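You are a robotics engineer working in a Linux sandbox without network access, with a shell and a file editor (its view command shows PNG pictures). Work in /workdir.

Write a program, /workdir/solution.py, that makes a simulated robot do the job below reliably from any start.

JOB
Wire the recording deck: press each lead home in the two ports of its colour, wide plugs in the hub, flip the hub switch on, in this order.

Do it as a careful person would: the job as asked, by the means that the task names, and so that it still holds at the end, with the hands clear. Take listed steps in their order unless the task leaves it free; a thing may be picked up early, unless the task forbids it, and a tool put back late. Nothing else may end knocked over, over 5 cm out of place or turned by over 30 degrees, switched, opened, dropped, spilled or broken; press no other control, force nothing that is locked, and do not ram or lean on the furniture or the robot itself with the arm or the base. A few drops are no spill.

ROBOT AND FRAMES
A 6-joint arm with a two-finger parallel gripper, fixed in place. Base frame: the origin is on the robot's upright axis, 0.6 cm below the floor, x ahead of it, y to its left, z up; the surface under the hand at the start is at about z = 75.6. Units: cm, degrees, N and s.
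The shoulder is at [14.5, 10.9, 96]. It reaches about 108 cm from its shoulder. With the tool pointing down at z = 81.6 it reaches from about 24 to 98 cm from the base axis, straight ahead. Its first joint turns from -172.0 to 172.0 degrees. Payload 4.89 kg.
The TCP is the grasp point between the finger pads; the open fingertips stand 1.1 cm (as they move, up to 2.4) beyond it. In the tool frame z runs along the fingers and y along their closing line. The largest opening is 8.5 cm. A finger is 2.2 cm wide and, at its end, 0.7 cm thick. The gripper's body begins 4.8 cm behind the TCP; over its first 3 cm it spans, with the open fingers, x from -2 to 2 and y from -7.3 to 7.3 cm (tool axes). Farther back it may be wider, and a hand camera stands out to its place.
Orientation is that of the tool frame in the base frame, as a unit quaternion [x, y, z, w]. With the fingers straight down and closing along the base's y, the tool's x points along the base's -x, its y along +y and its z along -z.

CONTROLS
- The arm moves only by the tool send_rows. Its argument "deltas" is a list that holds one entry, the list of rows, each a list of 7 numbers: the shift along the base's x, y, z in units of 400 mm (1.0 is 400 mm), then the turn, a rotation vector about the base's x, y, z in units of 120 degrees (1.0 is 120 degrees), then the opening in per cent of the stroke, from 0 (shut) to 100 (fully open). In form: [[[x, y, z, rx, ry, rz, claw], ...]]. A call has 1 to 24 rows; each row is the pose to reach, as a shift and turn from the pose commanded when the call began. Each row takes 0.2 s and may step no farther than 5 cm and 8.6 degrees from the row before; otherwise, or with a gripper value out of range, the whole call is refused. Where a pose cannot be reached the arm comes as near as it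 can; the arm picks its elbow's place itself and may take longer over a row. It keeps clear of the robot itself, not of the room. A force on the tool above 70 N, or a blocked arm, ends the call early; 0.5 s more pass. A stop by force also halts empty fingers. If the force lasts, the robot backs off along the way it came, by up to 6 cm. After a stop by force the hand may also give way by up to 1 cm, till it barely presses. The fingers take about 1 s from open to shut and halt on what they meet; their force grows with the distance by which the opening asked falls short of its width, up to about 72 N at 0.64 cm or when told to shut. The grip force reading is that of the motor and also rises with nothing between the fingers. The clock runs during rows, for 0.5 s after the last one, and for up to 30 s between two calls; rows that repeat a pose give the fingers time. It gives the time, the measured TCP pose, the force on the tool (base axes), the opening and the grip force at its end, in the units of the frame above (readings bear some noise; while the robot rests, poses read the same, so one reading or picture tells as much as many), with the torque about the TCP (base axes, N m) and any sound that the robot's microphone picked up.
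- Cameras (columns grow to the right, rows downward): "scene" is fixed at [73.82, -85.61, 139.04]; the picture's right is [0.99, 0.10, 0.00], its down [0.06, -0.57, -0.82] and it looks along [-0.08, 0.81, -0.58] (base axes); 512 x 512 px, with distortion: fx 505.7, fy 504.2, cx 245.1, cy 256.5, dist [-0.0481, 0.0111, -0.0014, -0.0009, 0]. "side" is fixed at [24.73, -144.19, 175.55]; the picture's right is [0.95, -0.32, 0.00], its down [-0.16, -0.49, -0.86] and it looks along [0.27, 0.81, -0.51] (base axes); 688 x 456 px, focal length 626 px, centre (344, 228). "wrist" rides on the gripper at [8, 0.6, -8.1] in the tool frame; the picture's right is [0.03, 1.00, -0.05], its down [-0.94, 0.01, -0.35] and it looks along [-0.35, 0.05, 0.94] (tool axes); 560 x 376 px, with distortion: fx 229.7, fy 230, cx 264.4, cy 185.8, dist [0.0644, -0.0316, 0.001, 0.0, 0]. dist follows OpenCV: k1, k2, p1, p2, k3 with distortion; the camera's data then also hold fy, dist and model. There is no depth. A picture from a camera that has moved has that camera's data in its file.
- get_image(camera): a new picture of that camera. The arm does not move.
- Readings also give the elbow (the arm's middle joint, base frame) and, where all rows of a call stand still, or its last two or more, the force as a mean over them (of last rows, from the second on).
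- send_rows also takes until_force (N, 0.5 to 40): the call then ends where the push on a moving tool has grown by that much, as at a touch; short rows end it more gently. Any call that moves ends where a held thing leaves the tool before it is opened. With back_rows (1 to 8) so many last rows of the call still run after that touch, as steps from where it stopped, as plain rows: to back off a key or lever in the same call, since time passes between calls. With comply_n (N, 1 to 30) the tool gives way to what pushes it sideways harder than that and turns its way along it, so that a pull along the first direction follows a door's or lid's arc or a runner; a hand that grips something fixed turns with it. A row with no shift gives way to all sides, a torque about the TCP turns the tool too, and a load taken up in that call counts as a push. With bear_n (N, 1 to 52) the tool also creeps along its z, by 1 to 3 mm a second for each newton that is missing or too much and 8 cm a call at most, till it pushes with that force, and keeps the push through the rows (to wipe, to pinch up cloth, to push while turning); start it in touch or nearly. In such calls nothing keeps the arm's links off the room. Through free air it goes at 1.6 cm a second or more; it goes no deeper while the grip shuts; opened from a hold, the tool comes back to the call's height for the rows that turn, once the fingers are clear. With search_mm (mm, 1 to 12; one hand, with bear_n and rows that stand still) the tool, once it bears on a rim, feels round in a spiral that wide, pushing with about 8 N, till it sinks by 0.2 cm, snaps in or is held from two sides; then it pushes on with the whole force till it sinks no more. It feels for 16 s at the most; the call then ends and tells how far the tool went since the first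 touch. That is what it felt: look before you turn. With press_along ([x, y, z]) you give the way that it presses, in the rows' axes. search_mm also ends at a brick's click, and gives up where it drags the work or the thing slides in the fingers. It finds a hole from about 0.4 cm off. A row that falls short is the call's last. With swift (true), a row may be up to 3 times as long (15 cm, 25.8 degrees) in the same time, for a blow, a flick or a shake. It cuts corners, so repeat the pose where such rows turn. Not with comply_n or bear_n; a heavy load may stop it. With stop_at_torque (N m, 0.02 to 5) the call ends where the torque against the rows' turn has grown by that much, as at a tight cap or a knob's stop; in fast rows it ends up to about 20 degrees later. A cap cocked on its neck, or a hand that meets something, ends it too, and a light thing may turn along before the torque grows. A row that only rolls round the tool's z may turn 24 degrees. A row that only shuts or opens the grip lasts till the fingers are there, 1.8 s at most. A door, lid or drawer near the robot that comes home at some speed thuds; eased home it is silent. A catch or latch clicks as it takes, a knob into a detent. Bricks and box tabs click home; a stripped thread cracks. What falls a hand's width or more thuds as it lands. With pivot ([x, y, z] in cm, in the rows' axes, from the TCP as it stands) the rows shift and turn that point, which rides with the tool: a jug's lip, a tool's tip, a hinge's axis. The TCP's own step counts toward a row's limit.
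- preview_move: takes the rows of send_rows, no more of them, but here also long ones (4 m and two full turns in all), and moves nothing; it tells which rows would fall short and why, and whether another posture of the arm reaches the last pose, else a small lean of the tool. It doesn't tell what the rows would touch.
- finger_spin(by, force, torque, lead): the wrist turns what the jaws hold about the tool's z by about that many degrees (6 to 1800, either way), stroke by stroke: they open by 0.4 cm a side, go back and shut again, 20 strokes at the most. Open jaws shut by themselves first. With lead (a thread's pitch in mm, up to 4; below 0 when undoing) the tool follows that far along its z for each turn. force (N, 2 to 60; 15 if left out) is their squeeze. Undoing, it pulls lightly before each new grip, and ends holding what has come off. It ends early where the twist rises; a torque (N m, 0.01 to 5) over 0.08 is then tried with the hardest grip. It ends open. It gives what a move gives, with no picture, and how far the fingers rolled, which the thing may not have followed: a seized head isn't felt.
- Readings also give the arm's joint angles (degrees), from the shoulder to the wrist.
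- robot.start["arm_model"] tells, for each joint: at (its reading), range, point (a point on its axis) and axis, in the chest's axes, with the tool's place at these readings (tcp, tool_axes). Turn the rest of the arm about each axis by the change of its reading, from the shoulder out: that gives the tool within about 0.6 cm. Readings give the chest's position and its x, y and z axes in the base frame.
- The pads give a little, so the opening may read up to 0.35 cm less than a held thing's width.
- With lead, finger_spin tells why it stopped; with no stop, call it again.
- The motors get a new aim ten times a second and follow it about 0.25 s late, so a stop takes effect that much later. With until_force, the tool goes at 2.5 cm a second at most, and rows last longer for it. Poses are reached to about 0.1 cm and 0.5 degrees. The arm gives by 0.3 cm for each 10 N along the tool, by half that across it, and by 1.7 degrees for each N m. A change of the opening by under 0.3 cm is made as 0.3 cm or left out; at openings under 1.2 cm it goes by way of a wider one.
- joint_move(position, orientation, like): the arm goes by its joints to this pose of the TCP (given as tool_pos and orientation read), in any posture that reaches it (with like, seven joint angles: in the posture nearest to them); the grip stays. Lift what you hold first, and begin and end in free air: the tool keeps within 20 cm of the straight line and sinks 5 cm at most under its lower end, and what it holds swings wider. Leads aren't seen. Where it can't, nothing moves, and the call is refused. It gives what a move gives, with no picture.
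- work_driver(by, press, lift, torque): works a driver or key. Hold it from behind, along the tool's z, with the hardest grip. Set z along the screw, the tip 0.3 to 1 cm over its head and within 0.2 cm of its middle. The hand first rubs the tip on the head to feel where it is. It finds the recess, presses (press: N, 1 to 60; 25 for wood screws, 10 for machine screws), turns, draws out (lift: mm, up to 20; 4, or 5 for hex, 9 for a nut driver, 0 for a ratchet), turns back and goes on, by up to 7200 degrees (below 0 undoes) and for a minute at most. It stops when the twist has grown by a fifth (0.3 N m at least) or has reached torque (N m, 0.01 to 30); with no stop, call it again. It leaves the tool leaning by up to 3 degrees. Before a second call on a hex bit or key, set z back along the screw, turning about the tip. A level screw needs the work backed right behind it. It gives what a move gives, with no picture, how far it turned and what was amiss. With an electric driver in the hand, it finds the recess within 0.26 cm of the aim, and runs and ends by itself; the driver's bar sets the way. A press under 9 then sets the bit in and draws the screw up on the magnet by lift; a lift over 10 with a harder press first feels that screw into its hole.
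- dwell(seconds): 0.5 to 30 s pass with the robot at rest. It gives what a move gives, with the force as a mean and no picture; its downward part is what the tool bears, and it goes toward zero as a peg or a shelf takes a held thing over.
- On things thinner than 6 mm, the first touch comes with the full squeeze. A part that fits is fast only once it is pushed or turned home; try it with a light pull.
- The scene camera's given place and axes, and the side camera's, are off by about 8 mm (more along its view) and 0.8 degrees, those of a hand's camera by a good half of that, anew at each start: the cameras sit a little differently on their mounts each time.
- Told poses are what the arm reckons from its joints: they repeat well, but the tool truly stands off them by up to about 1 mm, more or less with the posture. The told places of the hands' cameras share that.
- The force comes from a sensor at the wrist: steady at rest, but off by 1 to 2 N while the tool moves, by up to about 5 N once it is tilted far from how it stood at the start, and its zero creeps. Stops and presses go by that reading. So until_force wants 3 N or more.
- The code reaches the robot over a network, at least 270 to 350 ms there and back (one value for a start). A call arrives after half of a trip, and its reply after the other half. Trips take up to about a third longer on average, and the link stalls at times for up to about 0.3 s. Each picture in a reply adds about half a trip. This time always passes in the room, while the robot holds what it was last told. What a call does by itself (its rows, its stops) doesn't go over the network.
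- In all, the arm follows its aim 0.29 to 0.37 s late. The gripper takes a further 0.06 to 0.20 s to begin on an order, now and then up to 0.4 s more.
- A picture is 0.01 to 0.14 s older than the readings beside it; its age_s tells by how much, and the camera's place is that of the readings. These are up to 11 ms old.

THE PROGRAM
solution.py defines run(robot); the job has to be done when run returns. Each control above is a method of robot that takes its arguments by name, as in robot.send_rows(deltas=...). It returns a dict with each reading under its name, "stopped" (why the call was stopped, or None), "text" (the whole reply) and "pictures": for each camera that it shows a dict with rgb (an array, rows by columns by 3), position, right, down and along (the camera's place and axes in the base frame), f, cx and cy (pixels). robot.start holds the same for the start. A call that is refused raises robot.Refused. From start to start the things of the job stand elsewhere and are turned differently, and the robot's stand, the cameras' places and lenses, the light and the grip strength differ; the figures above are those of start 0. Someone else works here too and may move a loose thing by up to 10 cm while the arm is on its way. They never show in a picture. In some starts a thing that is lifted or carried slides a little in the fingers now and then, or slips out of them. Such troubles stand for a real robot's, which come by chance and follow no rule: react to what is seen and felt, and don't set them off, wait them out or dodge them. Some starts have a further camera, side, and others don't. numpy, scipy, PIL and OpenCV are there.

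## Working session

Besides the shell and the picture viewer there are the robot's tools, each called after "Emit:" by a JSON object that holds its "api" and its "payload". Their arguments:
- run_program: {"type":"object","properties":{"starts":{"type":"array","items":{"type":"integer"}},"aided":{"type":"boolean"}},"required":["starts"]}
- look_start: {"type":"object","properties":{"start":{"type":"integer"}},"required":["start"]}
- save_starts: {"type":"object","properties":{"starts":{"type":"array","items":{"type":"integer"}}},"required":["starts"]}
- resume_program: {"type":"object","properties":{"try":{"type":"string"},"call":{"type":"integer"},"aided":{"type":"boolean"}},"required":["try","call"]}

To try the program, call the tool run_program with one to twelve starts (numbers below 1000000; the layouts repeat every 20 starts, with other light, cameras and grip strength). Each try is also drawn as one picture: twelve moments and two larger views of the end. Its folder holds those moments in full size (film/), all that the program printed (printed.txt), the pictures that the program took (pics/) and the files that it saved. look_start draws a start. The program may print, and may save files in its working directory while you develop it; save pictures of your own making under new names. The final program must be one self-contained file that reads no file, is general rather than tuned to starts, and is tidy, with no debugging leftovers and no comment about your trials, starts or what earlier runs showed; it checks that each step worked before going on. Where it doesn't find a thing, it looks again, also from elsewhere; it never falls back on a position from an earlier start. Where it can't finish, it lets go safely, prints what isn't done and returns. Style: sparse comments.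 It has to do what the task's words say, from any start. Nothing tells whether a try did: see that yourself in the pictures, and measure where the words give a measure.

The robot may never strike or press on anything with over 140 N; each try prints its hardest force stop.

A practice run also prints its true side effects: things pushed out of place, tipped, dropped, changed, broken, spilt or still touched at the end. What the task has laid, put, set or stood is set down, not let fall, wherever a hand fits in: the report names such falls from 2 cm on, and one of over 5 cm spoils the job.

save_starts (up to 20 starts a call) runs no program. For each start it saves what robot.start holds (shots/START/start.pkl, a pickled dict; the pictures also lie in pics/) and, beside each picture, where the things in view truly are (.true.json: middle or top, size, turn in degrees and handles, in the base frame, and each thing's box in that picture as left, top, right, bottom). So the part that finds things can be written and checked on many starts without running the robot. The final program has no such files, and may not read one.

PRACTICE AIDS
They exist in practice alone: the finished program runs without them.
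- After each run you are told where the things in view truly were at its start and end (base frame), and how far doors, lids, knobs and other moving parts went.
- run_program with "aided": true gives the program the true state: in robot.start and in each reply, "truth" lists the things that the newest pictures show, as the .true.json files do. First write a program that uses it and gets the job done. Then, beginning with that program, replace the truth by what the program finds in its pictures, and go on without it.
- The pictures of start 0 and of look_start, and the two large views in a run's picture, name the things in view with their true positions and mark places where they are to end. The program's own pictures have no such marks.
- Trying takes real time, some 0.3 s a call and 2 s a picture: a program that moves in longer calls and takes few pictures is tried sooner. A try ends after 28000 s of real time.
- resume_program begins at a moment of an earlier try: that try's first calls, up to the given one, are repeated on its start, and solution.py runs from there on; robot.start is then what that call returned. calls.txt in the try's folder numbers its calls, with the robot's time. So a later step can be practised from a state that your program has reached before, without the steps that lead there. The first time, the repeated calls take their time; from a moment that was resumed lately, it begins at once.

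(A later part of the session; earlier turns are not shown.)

```bash
cd /workdir && cat src/c_arm.py && cat src/f_grasp.py
```

```text
TOOL_DOWN = np.diag([-1.0, 1.0, -1.0])
STROKE = 8.52
CORD_GAP = 0.18


def attitude(yaw=0.0, lean=0.0, roll=0.0):
    """Tool axes; with a lean the fingers point toward the ports and the hand stays back."""
    return rot("z", yaw) @ rot("x", roll) @ rot("y", -lean) @ TOOL_DOWN


class Arm:
    """The robot's controls, with all poses in one working frame."""

    def __init__(self, robot):
        self.robot = robot
        self.frame = Pose()
        self.reply = robot.start
        self.aim = self.home = self.measured()
        self.gap = robot.start["opening"]
        self.told_mount = self.aim.inv() * View(robot.start["pictures"]["wrist"]).told
        self.mount_fix = Pose()
        self.cast = 0
        self.latched = 0

    def measured(self):
        return Pose(self.reply["tool_pos"], Rotation.from_quat(self.reply["orientation"]).as_matrix())

    @property
    def pose(self):
        return self.frame.inv() * self.measured()

    @property
    def force(self):
        return np.asarray(self.reply.get("mean force", self.reply["force"])) @ self.frame.R

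    @property
    def mount(self):
        return self.told_mount * self.mount_fix

    @property
    def holding(self):
        return self.gap <= CORD_GAP and self.reply["opening"] > 0.02 and self.reply["gripper_force"] > 2

    def listen(self, reply):
        """Counts the plugs that are fast: each snaps as it goes home and pops as it comes loose."""
        sounds = str(reply.get("heard"))
        self.latched += sounds.count("snap") - sounds.count("pop")
        return reply

    def send(self, poses, **options):
        """Runs through the poses, a row each; tells whether the call was stopped."""
        poses = [self.frame * pose for pose in poses]
        for first in range(0, len(poses), 24):
            part = poses[first:first + 24]
            rows = [[*(pose.p - self.aim.p) / 40,
                     *Rotation.from_matrix(pose.R @ self.aim.R.T).as_rotvec(degrees=True) / 120,
                     np.clip(100 * self.gap / STROKE, 0, 100)] for pose in part]
            self.reply = self.listen(self.robot.send_rows(deltas=[np.array(rows).tolist()], **options))
            self.aim = part[-1]
            if self.reply["stopped"]:
                self.aim = self.measured()
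                return True
        return False

    def move(self, *goals, step=4.0, turn=8.0, rest=1, gap=None, **options):
        """Goes through the goals; a stop for a lost load is passed over while the fingers still hold it."""
        if gap is not None:
            self.gap = gap
        here, poses = self.frame.inv() * self.aim, []
        for goal in goals:
            poses += between(here, goal, step, turn)
            here = goal
        stopped = self.send(poses + [here] * rest, **options)
        if stopped and poses and self.holding and "left the tool" in self.reply["stopped"]:
            done = np.argmin([np.linalg.norm(p.p - self.pose.p) + np.linalg.norm(p.R - self.pose.R) for p in poses])
            return self.move(*poses[done + 1:], step=1.01 * step, turn=1.01 * turn, rest=max(rest, 1), **options)
        return stopped

    def picture(self, camera):
        return View(self.listen(self.robot.get_image(camera=camera))["pictures"][camera])

    def look(self):
        self.aim = self.measured()
        view = self.picture("wrist")
        view.gap = self.reply["opening"]
        return self.place(view)

    def place(self, view):
        view.pose = self.frame.inv() * view.told * self.mount_fix
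        view.cast = self.cast
        mask_fingers(view, view.pose * self.mount.inv(), view.gap)
        return view


WALL_Y = 33.7
HUB_HALF, HUB_DEPTH = 10.8, 7.0
SHUT_REACH = 2.41
PINCH_GAP = 1.5
LOW_FLOOR, HIGH_FLOOR = 0.07, 0.47
LOCAL_X, LOCAL_Y = np.arange(-12, 5.01, CELL), np.arange(-7, 7.01, CELL)

# A firm grasp is good for pressing the plug home; any other only serves to lay it elsewhere.
# With a landing, the fingers come down there shut and push raised cords aside on their way in.
Grasp = namedtuple("Grasp", "cost tool gap firm on_body landing")


@lru_cache(maxsize=None)
def hand_points(gap):
    """Points all over the gripper, in the tool frame."""
    half = gap / 2
    links = [(1.1, half, half, 0, 3.8), (1.1, half + PAD_THICK, half + PAD_THICK, 0, 3.8),
             (0.8, half + 1.45, half + 1.45, 1.3, 3), (0.8, half + 1.45, half + 3.0, 3, 4.2),
             (1.95, half + 0.2, 0.5, 3.8, 10), (1.95, half + 1.9, 2.2, 3.8, 10),
             (1.2, half + 3.0, 6.5, 4.2, 8), (1.2, 6.5, 6.5, 8, 10),
             (4.0, 1.5, 1.5, 10.2, 24), (1.6, 4.2, 4.2, 10.2, 24), (4.5, 4.5, 4.5, 24, 34)]
    points = [(x * deep, side * (y0 + t * (y1 - y0)), SHUT_REACH - h0 - t * (h1 - h0))
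              for deep, y0, y1, h0, h1 in links
              for x, side, t in product((-1, 0, 1), (-1, 1), np.linspace(0, 1, 5))]
    camera, connector = box(6, 10.3, 2.8, 2.2) - (0, 0, 8.7), box(-6.5, -3.5, 2.2, 2.5) - (0, 0, 11.5)
    return np.vstack([points, camera, connector])


class Deck:
    """The ports, those that hold their plugs, those that were heard to snap, and the room left for the hand."""

    def __init__(self, frame, ports):
        self.frame, self.ports, self.seated, self.snapped = frame, ports, set(), set()
        self.to_first_frame = frame.inv()
        self.microphone_y = max((p.y for p in ports if p.colour == "orange"), key=abs)

    @property
    def vacant(self):
        return [port for port in self.ports if port not in self.seated]

    def slid(self, y):
        """How far the row of ports has been pushed from its first place, at this y."""
        return self.to_first_frame(self.frame((0, y, 0)))[0]

    @property
    def most_slid(self):
        return max(self.slid(port.y) for port in self.ports)

    def span(self, colour):
        return np.sort([port.y for port in self.ports if port.colour == colour])

    def begun(self, colour):
        return any(port.colour == colour for port in self.seated)

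    def open(self, span):
        return not any(span[0] < port.y < span[1] for port in self.seated)

    def crossed(self, lead, frame=Pose()):
        """Whether the lead's plugs lie in the other order than their ports, along this frame's y."""
        plugs = sorted(lead.plugs, key=lambda plug: frame.inv()(plug.pose.p)[1])
        ports = sorted((port for port in self.ports if port.colour == lead.colour), key=lambda port: port.y)
        return len(plugs) == 2 and plugs[0].kind != ports[0].kind

    def fits(self, tool, gap, wall=WALL_Y):
        points = tool(hand_points(round(gap, 1)))
        x, y, z = points.T
        blocked = self.to_first_frame(self.frame(points))[:, 1] > wall
        blocked |= (x > -0.1) & (z < np.where(y > HUB_HALF, 6.5, 5.1))
        blocked |= (x > 2.4) & (z < 7.5)
        blocked |= (x > 0.8) & (z < 9.8) & (abs(y - self.microphone_y) < 2.2)
        for port in self.seated:
            blocked |= (x > -3.7) & (z < 3.1) & (abs(y - port.y) < port.kind.half_width + 0.15)
        place = self.frame(tool.p)
        wrist = heading(tool) + wrap(self.frame.yaw - np.degrees(np.arctan2(place[1], place[0])) + 12)
        return abs(wrist) < 160 and not blocked.any()

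    def admits(self, port, hold, leeway=0.0):
        """Whether there is room for the hand once a plug held like this is home."""
        return self.fits(seat(port).shifted(x=-leeway) * hold.inv(), 2 * port.kind.half_width, WALL_Y + 0.6)


def by_wall(port):
    return port.y > WALL_Y - 8


def heading(tool):
    return np.degrees(np.arctan2(-tool.R[0, 1], tool.R[1, 1]))


def centred(pose, tool):
    """Where a plug comes to lie in the tool frame as the pads close on its flanks."""
    local = tool.inv() * pose
    along = local.R[:, 0] * (1, 0, 1)
    along /= np.linalg.norm(along)
    across = np.array([0, np.sign(local.R[1, 1]), 0])
    return Pose(local.p * (1, 0, 1), np.c_[along, across, np.cross(along, across)])


def hull(views, points, layer):
    """How surely these points are filled: the least that any view which sees them shows."""
    least = np.full(points.shape[:-1], 2, np.float32)
    for view in views:
        least = np.minimum(least, sample(layer(view) + 2 * (1 - view.free), view.project(points), 2.0))
    return np.where(least > 1.01, 0, least)


def on_local(image, points):
    return sample(image, (points[..., ::-1] - (LOCAL_Y[0], LOCAL_X[0])) / CELL)


def direction(degrees):
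    return np.stack([np.cos(np.radians(degrees)), np.sin(np.radians(degrees))], -1)


def trace_cord(own):
    """Follows the cord from the sleeve on a local map: rows of x, y and heading, 0.4 cm apart."""
    own = cv2.GaussianBlur(own, (0, 0), 1.5)
    path = [(SLEEVE_END, 0.0, 0.0)]
    bends = lattice(*[(0, -4, 4, -9, 9, -15, 15)] * 2, 0).reshape(-1, 3)[:, (0, 1, 1, 2, 2)]
    while len(path) < 19:
        angles = path[-1][2] + bends.cumsum(1)
        ahead = path[-1][:2] - 0.4 * direction(angles).cumsum(1)
        merit = on_local(own, ahead) @ (0.3, 0.25, 0.15, 0.15, 0.15) - 0.0003 * (bends ** 2).sum(1)
        best = merit.argmax()
        if merit[best] < 0.2:
            break
        path.append((*ahead[best, 0], angles[best, 0]))


def surroundings(plug, plugs, views, deck):
    """Local maps round a plug: solid things, lying, low and raised cords; and the course of its own cord."""
    ground = flat(plug.pose)(lattice(LOCAL_X, LOCAL_Y, 0))
    views = sorted(views, key=lambda v: np.linalg.norm(v.pose.p - plug.pose.p))[:4]
    solid = np.float32(on_ground(ground)[..., 2] > ground[..., 2] + 0.1)
    for other in plugs:
        x, y, _ = np.moveaxis(flat(other.pose).inv()(ground), -1, 0)
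        solid += (abs(x) < BODY_HALF + 0.05) & (abs(y) < other.kind.half_width + 0.05)
        solid += (x > SLEEVE_END) & (x < 0) & (abs(y) < 0.35)
        solid += (x > 0) & (x < BODY_HALF + other.kind.tip) & (abs(y) < other.kind.tip_half_width)
    cord = trace_cord(np.maximum(*(hull(views, ground + (0, 0, z), lambda v: v.member[plug.colour]) for z in (0.2, 0.5))))
    cells = lattice(LOCAL_X, LOCAL_Y, 0)[..., :2]
    gaps = cKDTree(outline_of(plug.kind, cord)).query(cells, distance_upper_bound=0.3)[0]
    outside = np.float32(ramp(gaps, 0.12, 0.22) * (abs(cells[..., 1]) >= half_widths(plug.kind, cells[..., 0])))

    lying, low, raised = (outside * hull(views, ground + (0, 0, z), lambda v: v.thin) for z in (0.25, 0.8, 1.15))
    raised = np.maximum(raised, hull(views, ground + (0, 0, 1.2), lambda v: (1 - v.member[plug.colour]) * v.thin))
    for colour, z in product({port.colour for port in deck.seated}, (1.6, 2, 2.4, 2.8)):
        cords = hull(views, ground + (0, 0, z), lambda v: v.member[colour] * v.thin)
        raised = np.maximum(raised, cords * outside if colour == plug.colour else cords)
    return np.dstack([solid * outside, lying, low, ramp(raised, 0.3, 0.8)]), cord


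def half_widths(kind, xs):
    return np.select([xs < SLEEVE_END, xs < -BODY_HALF - 0.01, xs < BODY_HALF + 0.01, xs < BODY_HALF + kind.tip],
                     [0, 0.35, kind.half_width, kind.tip_half_width])


def outline_of(kind, cord):
    xs = np.arange(SLEEVE_END, BODY_HALF + kind.tip, 0.1)
    fine = ndimage.zoom(cord, (4, 1), order=1, mode="nearest")
    return np.vstack([np.c_[xs, side * half_widths(kind, xs)] for side in (-1, 1)]
                     + [fine[:, :2] + r * direction(fine[:, 2] + 90) for r in (-0.2, 0, 0.2)]
                     + [lattice(x, np.linspace(-1, 1, 15) * kind.half_width, 0)[:, :2] for x in (-BODY_HALF, BODY_HALF)])


def finger_places(kind, clutter, cord):
    """Yields places for the open fingers round body or cord, with what stands in their way."""
    outline = outline_of(kind, cord)
    anchors = [(x, 0, 0, skew) for x in (-0.45, -0.15, -0.8, 0.3, 0.8, 1.3, 1.75, -1.25, -1.75)
               for skew in (0, -12, 12, -25, 25, -40, 40)]
    anchors += [(*row, skew) for row in cord[2:-2:2] for skew in (0, -15, 15, -35, 35, -55, 55)]
    lengthwise, outward = np.linspace(-1.15, 1.15, 13)[:, None, None], np.arange(-2.45, 1.3, 0.1)[:, None]
    for x, y, angle, skew in anchors:
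        along, across = direction(angle + skew), direction(angle + skew + 90)
        near = outline[abs((outline - (x, y)) @ along) < PAD_HALF + 0.15] - (x, y)
        faces, in_way = [], np.zeros(5)
        for side in (across, -across):
            edge = (near @ side).max()
            strips = on_local(clutter, (x, y) + lengthwise * along + (edge + outward) * side).sum(0)
            swept = (0.02 * strips * (edge + outward > 0)).cumsum(0)[-5:]
            choices = np.c_[np.minimum(swept / (0.03, 0.2, 0.3, 0.3), (9, 1, 1, 1)), (0.3, 0.14, 0.05, 0.01, 0)]
            best = np.argmin(choices @ (2, 1, 0.5, 0.5, 1))
            faces.append(edge + 0.12 + 0.1 * best)
            in_way += choices[best]
        middle = (x, y) + across * (faces[0] - faces[1]) / 2
        yield middle, angle + skew, sum(faces), np.copysign(np.hypot(x, y), x), abs(skew), in_way


def landing_place(middle, angle, clutter, cord):
    """Where shut fingers best come down beside raised cords, on the same side as the plug's cord, and its cost."""
    axes = direction(np.array([angle, angle + 90]))
    offsets = lattice((0, -0.7, -1.4), np.arange(-3, 3.1, 0.3), 0).reshape(-1, 3)[:, :2]
    places = middle + offsets @ axes
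    footprint = lattice(np.linspace(-1.4, 1.4, 15), np.linspace(-1.1, 1.1, 23), 0).reshape(-1, 3)[:, :2] @ axes
    solid, _, _, raised = 0.02 * on_local(clutter, places[:, None] + footprint).sum(1).T
    to_cord = np.linspace(places, cord[:8][-1, :2], 60)
    parted = on_local(cv2.blur(clutter[..., 3], (3, 3)), to_cord).max(0)
    costs = 3.2 * np.minimum((solid + raised) / 0.3, 1) + 2 * parted + 0.1 * np.linalg.norm(offsets, axis=1)
    return places[costs.argmin()], costs.min()


def hand_at(middle, floor, angle, lean):
    """The tool's pose with the lowest edge of its fingertips at the height of the floor."""
    tips = Pose((*middle, floor + PAD_HALF * abs(np.sin(np.radians(lean)))), attitude(angle, lean))
    return tips * Pose((0, 0, -SHUT_REACH))


def repeats(tool, tried):
    apart = [(np.sum((tool.p - t.p) ** 2), np.sum((tool.R - t.R) ** 2)) for t in tried]
    return sum(1.4 * np.exp(-shift - turn) + 0.7 * np.exp(-shift / 4) for shift, turn in apart)


def plan_grasp(plug, port, plugs, views, deck, tried=()):
    """The best grasp of a loose plug; tool poses that were tried in vain are avoided."""
    clutter, cord = surroundings(plug, plugs, views, deck)
    options, on_deck = [], not on_ground(plug.pose(plug_parts(plug.kind)[0] / 2))[:, 2].any()
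    ground = flat(plug.pose)
    top = plug.pose.p[2] - ground.p[2] + plug.kind.half_height
    for middle, angle, gap, offset, skew, in_way in finger_places(plug.kind, clutter, cord):
        solid, lying, low, raised, tight = in_way
        on_body, floor = abs(offset) < 2, LOW_FLOOR
        landing, approach = None, 3.2 * raised
        if on_body and approach > 0.5:
            place, cost = landing_place(middle, angle, clutter, cord)
            if 0.4 + cost + low < approach:
                landing, approach = place, 0.4 + cost + low
        cost = 2 * solid + approach + tight + 0.012 * skew
        if not on_body:
            cost += 0.7 + 0.07 * abs(offset) + 1.6 * lying
        elif lying > 0.4:
            cost, floor = cost + 0.8 + 0.4 * abs(offset + 0.45), HIGH_FLOOR
        else:
            cost += 1.6 * lying + 0.25 * abs(offset + 0.45)
        leans = {8: 0, 2: 0.05, 20: 0.2, -12: 0.3, 33: 0.5, -25: 0.5}
        if floor == HIGH_FLOOR or offset > 0.5:
            leans = {2: 0, 8: 0.15, -12: 0.7, 20: 0.9}
        for (lean, extra), flip in product(leans.items(), (0, 180)):
            firm = on_deck and -0.9 < offset < 0 and skew < 30 and 0 < lean < 10 and not flip
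            place = (middle, floor, angle + flip, lean, gap, on_body, landing)
            options.append((cost + extra + 2 + flip / 300, False, place))
            if firm:
                options.append((cost + extra + 2.2 * ramp(top - 2 * plug.kind.half_height, 0.25, 0.45), True, place))

    best = Grasp(np.inf, None, 0, False, False, None)
    for cost, firm, (middle, floor, angle, lean, gap, on_body, landing) in sorted(options, key=lambda o: o[0]):
        if cost >= best.cost:
            break
        tool = ground * hand_at(middle, floor, angle, lean)
        landing = None if landing is None else ground * hand_at(landing, top + 0.15, angle, lean)
        cost += repeats(tool, tried)
        if cost < best.cost and deck.fits(tool, gap) and (not landing or deck.fits(landing, 0)):
            if not firm or deck.admits(port, centred(plug.pose, tool)):
                best = Grasp(cost, tool, gap, firm, on_body, landing)
    return best


def finger_room(others, itself):
    """How far from a cord a finger best stands, with its cost, given the cords at each mm outward."""
    faces = np.arange(4, 15)
    under = np.convolve(others + itself, np.ones(10))[faces + 8]
    costs = 4 * ramp(others.cumsum()[faces], 2, 16) + np.sqrt(np.maximum(under - 2, 0)) / 3 + 0.04 * abs(faces - 8)
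    return faces[costs.argmin()] / 10, costs.min()


def plan_pinch(lead, wish, view, deck, tried):
    """A pinch of this cord alone, where the wish costs least: its cost, place, tool pose and opening.

    The place's x points across the cord, to the side where the plugs lie."""
    spot = lead.cord[wish(lead.cord).argmin()]
    origin = spot + (4, 0, 0)
    cells = origin + lattice(LOCAL_X, LOCAL_Y, 0)
    pixels = view.project(cells)
    own, leads = sample(view.member[lead.colour] * view.thin, pixels), sample(view.thin, pixels)
    others = cv2.morphologyEx(np.float32(leads - own), cv2.MORPH_OPEN, np.ones((2, 2)))
    points = cells[(own > 0.5) & (distance_to(lead.cord, cells) < 1)][:, :2]
    lengthwise, outward = np.linspace(-1.3, 1.3, 14)[:, None, None], np.arange(24)[:, None] / 10
    best = np.inf, None, None, 0
    for point in points[::6]:
        near = points[np.linalg.norm(points - point, axis=1) < 1.2]
        if len(near) < 20:
            continue
        middle = near.mean(0)
        spreads, axes = np.linalg.eigh(np.cov(near.T))
        across = axes[:, 0] * np.sign(axes[:, 0] @ (lead.ends.mean(0)[:2] - middle))
        patches = [middle - origin[:2] + lengthwise * axes[:, 1] + outward * side for side in (across, -across)]
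        faces, in_way = np.transpose([finger_room(on_local(others, p).sum(0), on_local(own, p).sum(0)) for p in patches])
        cost = wish(middle) + in_way.sum() + 2 * ramp(spreads[1], 0.35, 0.15) + 1.5 * ramp(spreads[0], 0.04, 0.08)
        place = Pose((*middle, 0), rot("z", np.degrees(np.arctan2(across[1], across[0]))))
        floor, gap = on_ground(place(box(-1.5, 1.5, PAD_HALF, 0)))[:, 2].max(), max(faces.sum(), 1.25)
        cost += 1.5 * (floor - on_ground(place.p)[2])
        for side, lean in product((90, -90), (0, 20, 35)):
            tool = place * hand_at(((faces[0] - faces[1]) / 2, 0), floor, side, lean)
            total = cost + lean / 40 + 0.2 * ((side < 0) != deck.crossed(lead, place)) + repeats(tool, tried)
            if total < best[0] and deck.fits(tool, gap):
                best = total, place, tool, gap
    return best
```

```bash
cd /workdir && sed -n 300,372p src/g_job.py; cat src/f_plan.py; cat src/dev.py
```

```text
        raise LookupError("the deck is out of sight")

    def plug_at(self, port, views):
        """The plug that the views show in this port, or None."""
        body = body_points(port.kind)
        views = sorted(views, key=lambda v: abs(v.pose.p[1] - port.y) - 30 * seen(v, seat(port)(body)).mean())[:3]
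        plug = best_fit(Plug(port.colour, port.kind, seat(port), 0), views, (0.6, 0.08, 0.05, 2, 2, 2),
                        [Pose((x, 0, 0)) for x in (0, -0.5, -1)])
        shown = [coverage(plug, [view], body) for view in views]
        note(f'   seat {port.colour} {port.y:.1f}', plug.pose.p - seat(port).p, round(plug.score, 2), np.array(shown)) if abs(plug.pose.p[0] + 1.35) > 0.14 or plug.score < 0.35 or max(shown) < 0.8 or min(shown) < 0.45 else 0 #DEV
        return plug if np.mean(shown) > (0.2 if self.arm.latched >= len(self.deck.seated) else 0.5) else None

    def check_seats(self, views):
        """Forgets plugs that have left their ports, and sees to one that isn't fast; True if there is none."""
        arm, deck = self.arm, self.deck
        depths = {port: plug.pose.p[0] - seat(port).p[0] for port in deck.seated if (plug := self.plug_at(port, views))}
        deck.seated = set(depths)
        deck.snapped &= deck.seated
        arm.latched = min(arm.latched, len(depths))
        doubts = {port: (port not in deck.snapped) - depth - 0.2 * self.shifts[port] for port, depth in depths.items()}
        if arm.latched == len(depths) or max(doubts.values(), default=0) < 0.1:
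            return True
        port = max(doubts, key=doubts.get)
        self.shifts[port] += 1
        note(f'  -> again {port.colour} {port.y:.1f}', round(depths[port], 2)) #DEV
        self.press_again(port, depths[port])
        return False

    def read_leads(self, views):
        """Finds the leads that aren't wired yet; True if all of them are in sight."""
        self.views = [mask_fixtures(view, self.deck) for view in views]
        self.tops = top_maps(self.views)
        self.plugs = find_plugs(self.views, self.tops, self.deck.vacant)
        colours = sorted({port.colour for port in self.deck.vacant})
        self.leads = [lead for c in colours if (lead := find_lead(c, self.tops, self.plugs))]
        return len(self.leads) == len(colours)

    def grasp_for(self, plug, port, close=(), seen_as=None):
        others = [other for other in self.plugs if other is not plug]
        return plan_grasp(seen_as or plug, port, others, [*close, *self.views], self.deck, self.tried)

    def options(self, lead):
        """The lead's loose plugs, each with a cost, its port and its grasp, the best first."""
        ports = sorted((port for port in self.deck.vacant if port.colour == lead.colour), key=lambda p: p.y)
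        options, crossing = [], 0.9 if self.deck.crossed(lead) else 4
        for plug in sorted(lead.plugs, key=lambda plug: plug.pose.p[1]):
            port = next(port for port in ports if port.kind == plug.kind)
            ports.remove(port)
            grasp = self.grasp_for(plug, port)
            cost = grasp.cost + 0.01 * abs(plug.pose.p[1] - port.y) + 0.5 * self.setbacks[port]
            if not grasp.firm:
                cost += 0.5 * free_spots(plug.colour, plug.pose.p, self.leads, self.tops, self.deck)[1][0]
            for mate in (other for other in lead.plugs if other is not plug):
                before, after = plug.pose.p[1] - mate.pose.p[1], port.y - mate.pose.p[1]
                cost += grasp.firm * (3 * ramp(abs(after), 3.5, 1.5) + (before * after < 0) * crossing
                                      + 0.08 * max(abs(after) - 18, 0))
            note(f'   {plug.kind.name}', plug.pose.p, f'{plug.pose.yaw:.0f} score {plug.score:.2f} grasp {grasp.cost:.1f} cost {cost:.1f}') #DEV
            if grasp.cost < 6:
                options.append((cost, plug, port, grasp))
        return sorted(options, key=lambda option: option[0])

    def pick(self, plug, port, grasp):
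        """Looks again from close by and grips the plug; returns it with the grasp used, or None."""
        arm = self.arm
        self.route(grasp.tool.shifted(z=TRAVEL_Z - grasp.tool.p[2]), gap=4.5, rest=0)
        arm.move(grasp.tool.shifted(z=5.5), step=2, rest=2)
        close = mask_fixtures(read_colours(arm.look()), self.deck)
        again = best_fit(plug, [close], (0.4, 0.4, 0.03, 1, 1, 12), [Pose()])
        note('   close', (plug.pose.inv() * again.pose).p, round(again.pose.yaw - plug.pose.yaw), round(again.score, 2)) #DEV
        if again.score < 0.2:
            return None
        grasp = self.grasp_for(plug, port, [close], again)
        if not grasp.tool:


BERTHS = np.linspace(-27, 27, 11)
HALF_LANE = 4.6
LOOP_LENGTH = 17.3


def shared(one, two):
    """How far ranges overlap; below zero, the gap between them."""
    return np.minimum(one[..., 1], two[..., 1]) - np.maximum(one[..., 0], two[..., 0])


def remote(lane, span):
    return ramp(shared(lane, span), -2, -14)


def touch(one, two):
    """How far two leads lie across each other, from 0 to 1."""
    return (distance_to(one.cord, two.cord).min() < 0.45) * ramp(shared(one.lane, two.lane), 0.5, 3.5)


def stacking(contact, levels):
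    """How much the lead of each column lies on top of the lead of each row."""
    return (levels > levels[:, None]) * contact


def plan_work(leads, levels, efforts, deck):
    """The next lead, with the berth to lay it in, or with None if it is to be wired.

    A seated cord traps what lies under it, so leads are moved until they can be wired in an
    order in which each lies on top and comes to lie over no loose one."""
    count = len(leads)
    spans = np.array([deck.span(lead.colour) for lead in leads])
    begun = np.array([deck.begun(lead.colour) for lead in leads])
    ranks = np.array(list(permutations(range(count))))
    precedes = (ranks[:, :, None] < ranks[:, None]).reshape(len(ranks), -1).astype(float)
    encloses = shared(spans[:, None], spans) >= np.ptp(spans, axis=1)
    berths = BERTHS[:, None] + (-HALF_LANE, HALF_LANE)
    crossed = sum((0.7 * ramp(shared(berths, deck.span(port.colour)), 0, 3) for port in deck.seated), 0 * BERTHS)

    def weigh(spent, step, lanes, contact, levels):
        stack = stacking(contact, levels)
        buries = ramp(shared(spans[:, None] + (-2, 2), lanes), 0.3, 3.5)
        orders = precedes @ (3 * buries + 3 * stack + 2.5 * encloses + 4 * begun).ravel()
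        fetching = np.maximum(1.6 * remote(lanes, spans), 0.8 * stack.max(0)).sum() + 0.3 * stack.sum()
        step = step or (leads[ranks[orders.argmin()].argmin()], None)
        return spent + orders.min() + fetching, spent, step, lanes, contact, levels

    contact = np.array([[touch(one, two) for one in leads] for two in leads])
    best = weigh(0, None, np.array([lead.lane for lead in leads]), contact, levels)
    plans = [best]
    for depth in range(5):
        longer = []
        for _, spent, step, lanes, contact, levels in plans:
            costs = spent + efforts + 9 * begun + 3 * stacking(contact, levels).sum(1)
            for k, b in np.argwhere((costs[:, None] < best[0]) & (abs(lanes.mean(1)[:, None] - BERTHS) > 6)):
                moved, touching = np.arange(count) == k, contact.copy()
                touching[k] = touching[:, k] = ramp(shared(berths[b], lanes), 0, 2.5)
                longer.append(weigh(costs[k] + crossed[b], step if depth else (leads[k], BERTHS[b]),
                                    np.where(moved[:, None], berths[b], lanes), touching,
                                    np.where(moved, levels.max() + 1, levels)))
        plans = sorted(longer, key=lambda plan: plan[0])[:50]
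        best = min([best] + plans, key=lambda plan: plan[0])
    note('  plan', round(best[0], 1), ' '.join(f'{l.colour[0].upper()}[{l.lane[0]:.0f},{l.lane[1]:.0f}]{len(l.plugs)}' + (f'>{q.mean():.0f}' if q[0] != l.lane[0] else '') for l, q in zip(leads, best[3]))) #DEV
    return best[2]


def loop_place(colour, middle, leeway, tops):
    """Where the bend of a lead is best laid so that it and its plugs rest on the bare deck."""
    others = np.clip(sum(top for other, top in tops.items() if other != colour), 0, 1)
    crowd = cv2.blur(np.maximum(others, np.float32(0.5 * (abs(MAP_Y) > DECK_SIZE[1] / 2 - 0.5))), (55, 45))
    places = lattice(np.arange(-25.5, -22.4, 0.5), np.arange(BERTHS[0], BERTHS[-1], 0.5), 0).reshape(-1, 3)
    cost = ((places[:, 1] - middle) / leeway) ** 2 + 0.1 * abs(places[:, 0] + 25)
    cost += 12 * on_map(cv2.blur(others, (27, 33)), places)
    cost += sum(6 * on_map(crowd, places + (LOOP_LENGTH, y, 0)) for y in (-3.7, 3.7))
    return places[cost.argmin()]


def free_spots(colour, start, leads, tops, deck):
    """Places for laying down the end of a lead that lies at start, the best first, with their costs."""
    spots = lattice(np.arange(-14, -5.4, 0.75), np.arange(-27, 24.1, 0.75), 0).reshape(-1, 3)
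    others = np.clip(sum(tops.values()) - 0.7 * tops[colour], 0, 1)
    way = distance_to(start[None], spots)
    cost = 14 * on_map(cv2.blur(others, (50, 55)), spots) + 0.08 * way + 1.5 * ramp(way, 4, 2)
    cost += 0.05 * abs(spots[:, 0] + 8) + 0.03 * np.maximum(-shared(spots[:, (1, 1)], deck.span(colour)), 0)
    for lead in leads:
        if lead.colour != colour:
            cost += ramp(shared(spots[:, (1, 1)], lead.lane), -3, 0)
            continue
        for mate in (plug.pose.p for plug in lead.plugs if np.linalg.norm(plug.pose.p - start) > 0.9):
            cost += 2 * ramp(distance_to(mate[None], spots), 6.5, 3)
            cost += 1.5 * ((spots[:, 1] - mate[1]) * (start[1] - mate[1]) < 0)
    order = np.argsort(cost)
    return spots[order], cost[order]


import pickle as _pk, traceback as _tb
from PIL import Image as _Im
np.set_printoptions(precision=2, suppress=True, linewidth=200)
DEV_ROUNDS = 44
_D = {'notes': None, 'job': None, 'robot': None, 'save': True}
def note(*a):
    if _D['notes'] is None: _D['notes'] = open('notes.txt', 'w')
    print(*a, file=_D['notes'], flush=True)
class Logger:
    def __init__(s, robot):
        s._r = robot; s.start = robot.start; s.Refused = robot.Refused; s.log = [('start', {}, robot.start)]; s.truth = []
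    def __getattr__(s, name):
        def call(**kw):
            r = getattr(s._r, name)(**kw)
            q = dict(r)
            if r.get('pictures'):
                q['pictures'] = {c: {**p, 'rgb': cv2.imencode('.png', np.asarray(p['rgb'], np.uint8))[1]} for c, p in r['pictures'].items()}
                s.truth = r.get('truth', [])
            else: q.pop('truth', None)
            s.log.append((name, kw, q))
            return r
        return call
def ncalls(): return len(_D['robot'].log) - 1
def register(job):
    _D['job'] = job; a = job.arm
    note('frame', a.frame.p, round(a.frame.yaw, 1), a.mount.p, ' '.join(f'{p.colour[0]}{p.y:.2f}' for p in job.deck.ports))
def extra(r, n=60):
    return [l[:n] for l in r['text'].split('\n') if not l.startswith(('chest', 'elbow', 'joint', 'time', 'tool_pos', 'orient', 'force', 'mean f', 'wrist_t', 'opening', 'gripper_f'))] or ''
def leverage(arm):
    e = arm.pose((-1.1, 0, 2.41)); F = np.array(arm.reply['force']) @ arm.frame.R
    return f"P {-(np.array(arm.reply['wrist_torque']) @ arm.frame.R * 100 + np.cross(arm.pose.p - e, F))[1] / 2.8:.0f}"
def tell(self, port, s):
    arm = self.arm; t = ''
    if not _D['robot'].truth: return
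    for q in arm.listen(arm.robot.get_image(camera='wrist'))['truth']:
        P = arm.frame.inv()(q['centre'])
        if q['name'] == f'{port.kind.name} {port.colour} plug' and abs(P[1] - port.y) < 2.5 and P[0] > -3.5:
            t = f"plug {P - (0, port.y, 0)} yaw {(q['yaw'] - arm.frame.yaw) % 180 - 90:.0f} tilt {q['tilt'] - 90}"
    note('     @' + s, arm.pose((-1.1, 0, 2.41)) - (0, port.y, 0), t)
def _true(plug):
    F = _D['job'].arm.frame
    T = [(F.inv() * Pose(t['centre'], rot('z', t['yaw'] + 90)) * Pose((2.1 - t['size'][2] / 2, 0, 0)), t['tilt']) for t in _D['robot'].truth if t['name'] == f'{plug.kind.name} {plug.colour} plug']
    if not T: return ''
    P, tilt = min(T, key=lambda t: np.linalg.norm(t[0].p - plug.pose.p))
    return f'true {plug.pose.inv()(P.p)} {wrap(P.yaw - plug.pose.yaw):.0f} tilt {tilt}'
def _draw(v, plugs, s):
    im = cv2.resize(np.clip(v.balanced * 70, 0, 255).astype(np.uint8), None, fx=s, fy=s, interpolation=cv2.INTER_CUBIC)
    for p in plugs:
        for q in (v.project(p.pose(silhouette(p, v)[0])) + .5) * s - .5: cv2.circle(im, tuple(np.round(q).astype(int).tolist()), 0, (255, 0, 255), -1)
    return im
def _crop(im, q, name):
    if _D['save']: _Im.fromarray(cv2.getRectSubPix(im, (300, 300), (float(q[0]), float(q[1])))).save(f'd{ncalls():04d}_{name}.jpg', quality=90)
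def show_grasp(job, plug, g, v):
    t = flat(plug.pose).inv() * g.tool
    note('   grasp', f'cost {g.cost:.2f} firm {g.firm} body {g.on_body} gap {g.gap:.2f}' + (f' PART {(g.landing.p - g.tool.p).round(1)}' if g.landing else ''), t((0, 0, SHUT_REACH)), f'skew {heading(t):.0f} lean {np.degrees(np.arcsin(-g.tool.R[2, 0])):.0f} z {plug.pose.p[2]:.2f}', _true(plug))
    im = _draw(v, [plug], 2)
    for s in (1, -1):
        c = g.tool([(x, s * (g.gap / 2 + y), SHUT_REACH) for x, y in ((-1.1, 0), (1.1, 0), (1.1, .72), (-1.1, .72))])
        cv2.polylines(im, [np.round(v.project(c) * 2).astype(np.int32)], True, (0, 255, 255))
    _crop(im, v.project(plug.pose((-1, 0, 0))) * 2, 'grasp')
def show_pinch(tool, v, gap):
    im = _draw(v, [], 2)
    for s in (1, -1):
        c = tool([(x, s * (gap / 2 + y), SHUT_REACH) for x, y in ((-1.1, 0), (1.1, 0), (1.1, .72), (-1.1, .72))])
        cv2.polylines(im, [np.round(v.project(c) * 2).astype(np.int32)], True, (0, 255, 255))
    _crop(im, v.project(tool((0, 0, SHUT_REACH))) * 2, 'grasp')
def keep_state(job):
    a, d = job.arm, job.deck
    _D.setdefault('frames', []).append((ncalls(), a.frame.p, a.frame.R, [k for k, p in enumerate(d.ports) if p in d.seated]))
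    _D.setdefault('levels', {})[ncalls()] = dict(job.levels), {k: v for k, v in job.shifts.items() if isinstance(k, str)}
    if _D['save']: _pk.dump({'fix': (a.mount_fix.p, a.mount_fix.R), 'told': (a.told_mount.p, a.told_mount.R), 'ports': [(p.colour, p.y) for p in d.ports], 'frames': _D['frames'], 'levels': _D['levels']}, open('cal.pkl', 'wb'))
def show_held(job, plug, hold, fit, v):
    d = (job.arm.pose * hold).inv() * fit.pose
    note('   held', d.p, f'pitch {Rotation.from_matrix(d.R).as_rotvec(degrees=True)[1]:.1f} score {fit.score:.2f} kept {plug.score:.2f}', _true(fit))
    _crop(_draw(v, [fit], 3), v.project(fit.pose.p) * 3, 'held')
def show_round(job, views, plugs):
    cells = lattice(np.arange(-31, 3, .1), np.arange(-44, 36, .1), 0.5); tot = 0; wt = 1e-12
    for v in views:
        px = v.project(cells); s = cells - v.pose.p; w = (sample(v.clear, px) > .99) * (s[..., 2] ** 2 / (s ** 2).sum(-1)) ** 25
        tot = tot + sample(v.balanced, px) * w[..., None]; wt = wt + w[..., None]
    im = np.clip(tot / wt * 70, 0, 255).astype(np.uint8)
    for p in plugs:
        c = p.pose([(x * 1.3, y * p.kind.half_width, 0) for x, y in ((-1, -1), (1, -1), (1.8, 0), (1, 1), (-1, 1))])
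        cv2.polylines(im, [np.round((c[:, 1::-1] + (44, 31)) * 10).astype(np.int32)], True, (255, 0, 255))
    cv2.putText(im, f'call {ncalls()}', (5, 15), 0, .5, (255, 255, 255))
    if _D['save']: _Im.fromarray(im).save(f'd{ncalls():04d}_round.jpg', quality=90)
_run = run
def run(robot):
    _D['robot'] = robot = Logger(robot)
    try: _run(robot)
    except Exception: note(_tb.format_exc()); print('EXC')
    finally:
        if _D['save']: _pk.dump(robot.log, open('log.pkl', 'wb'))
```

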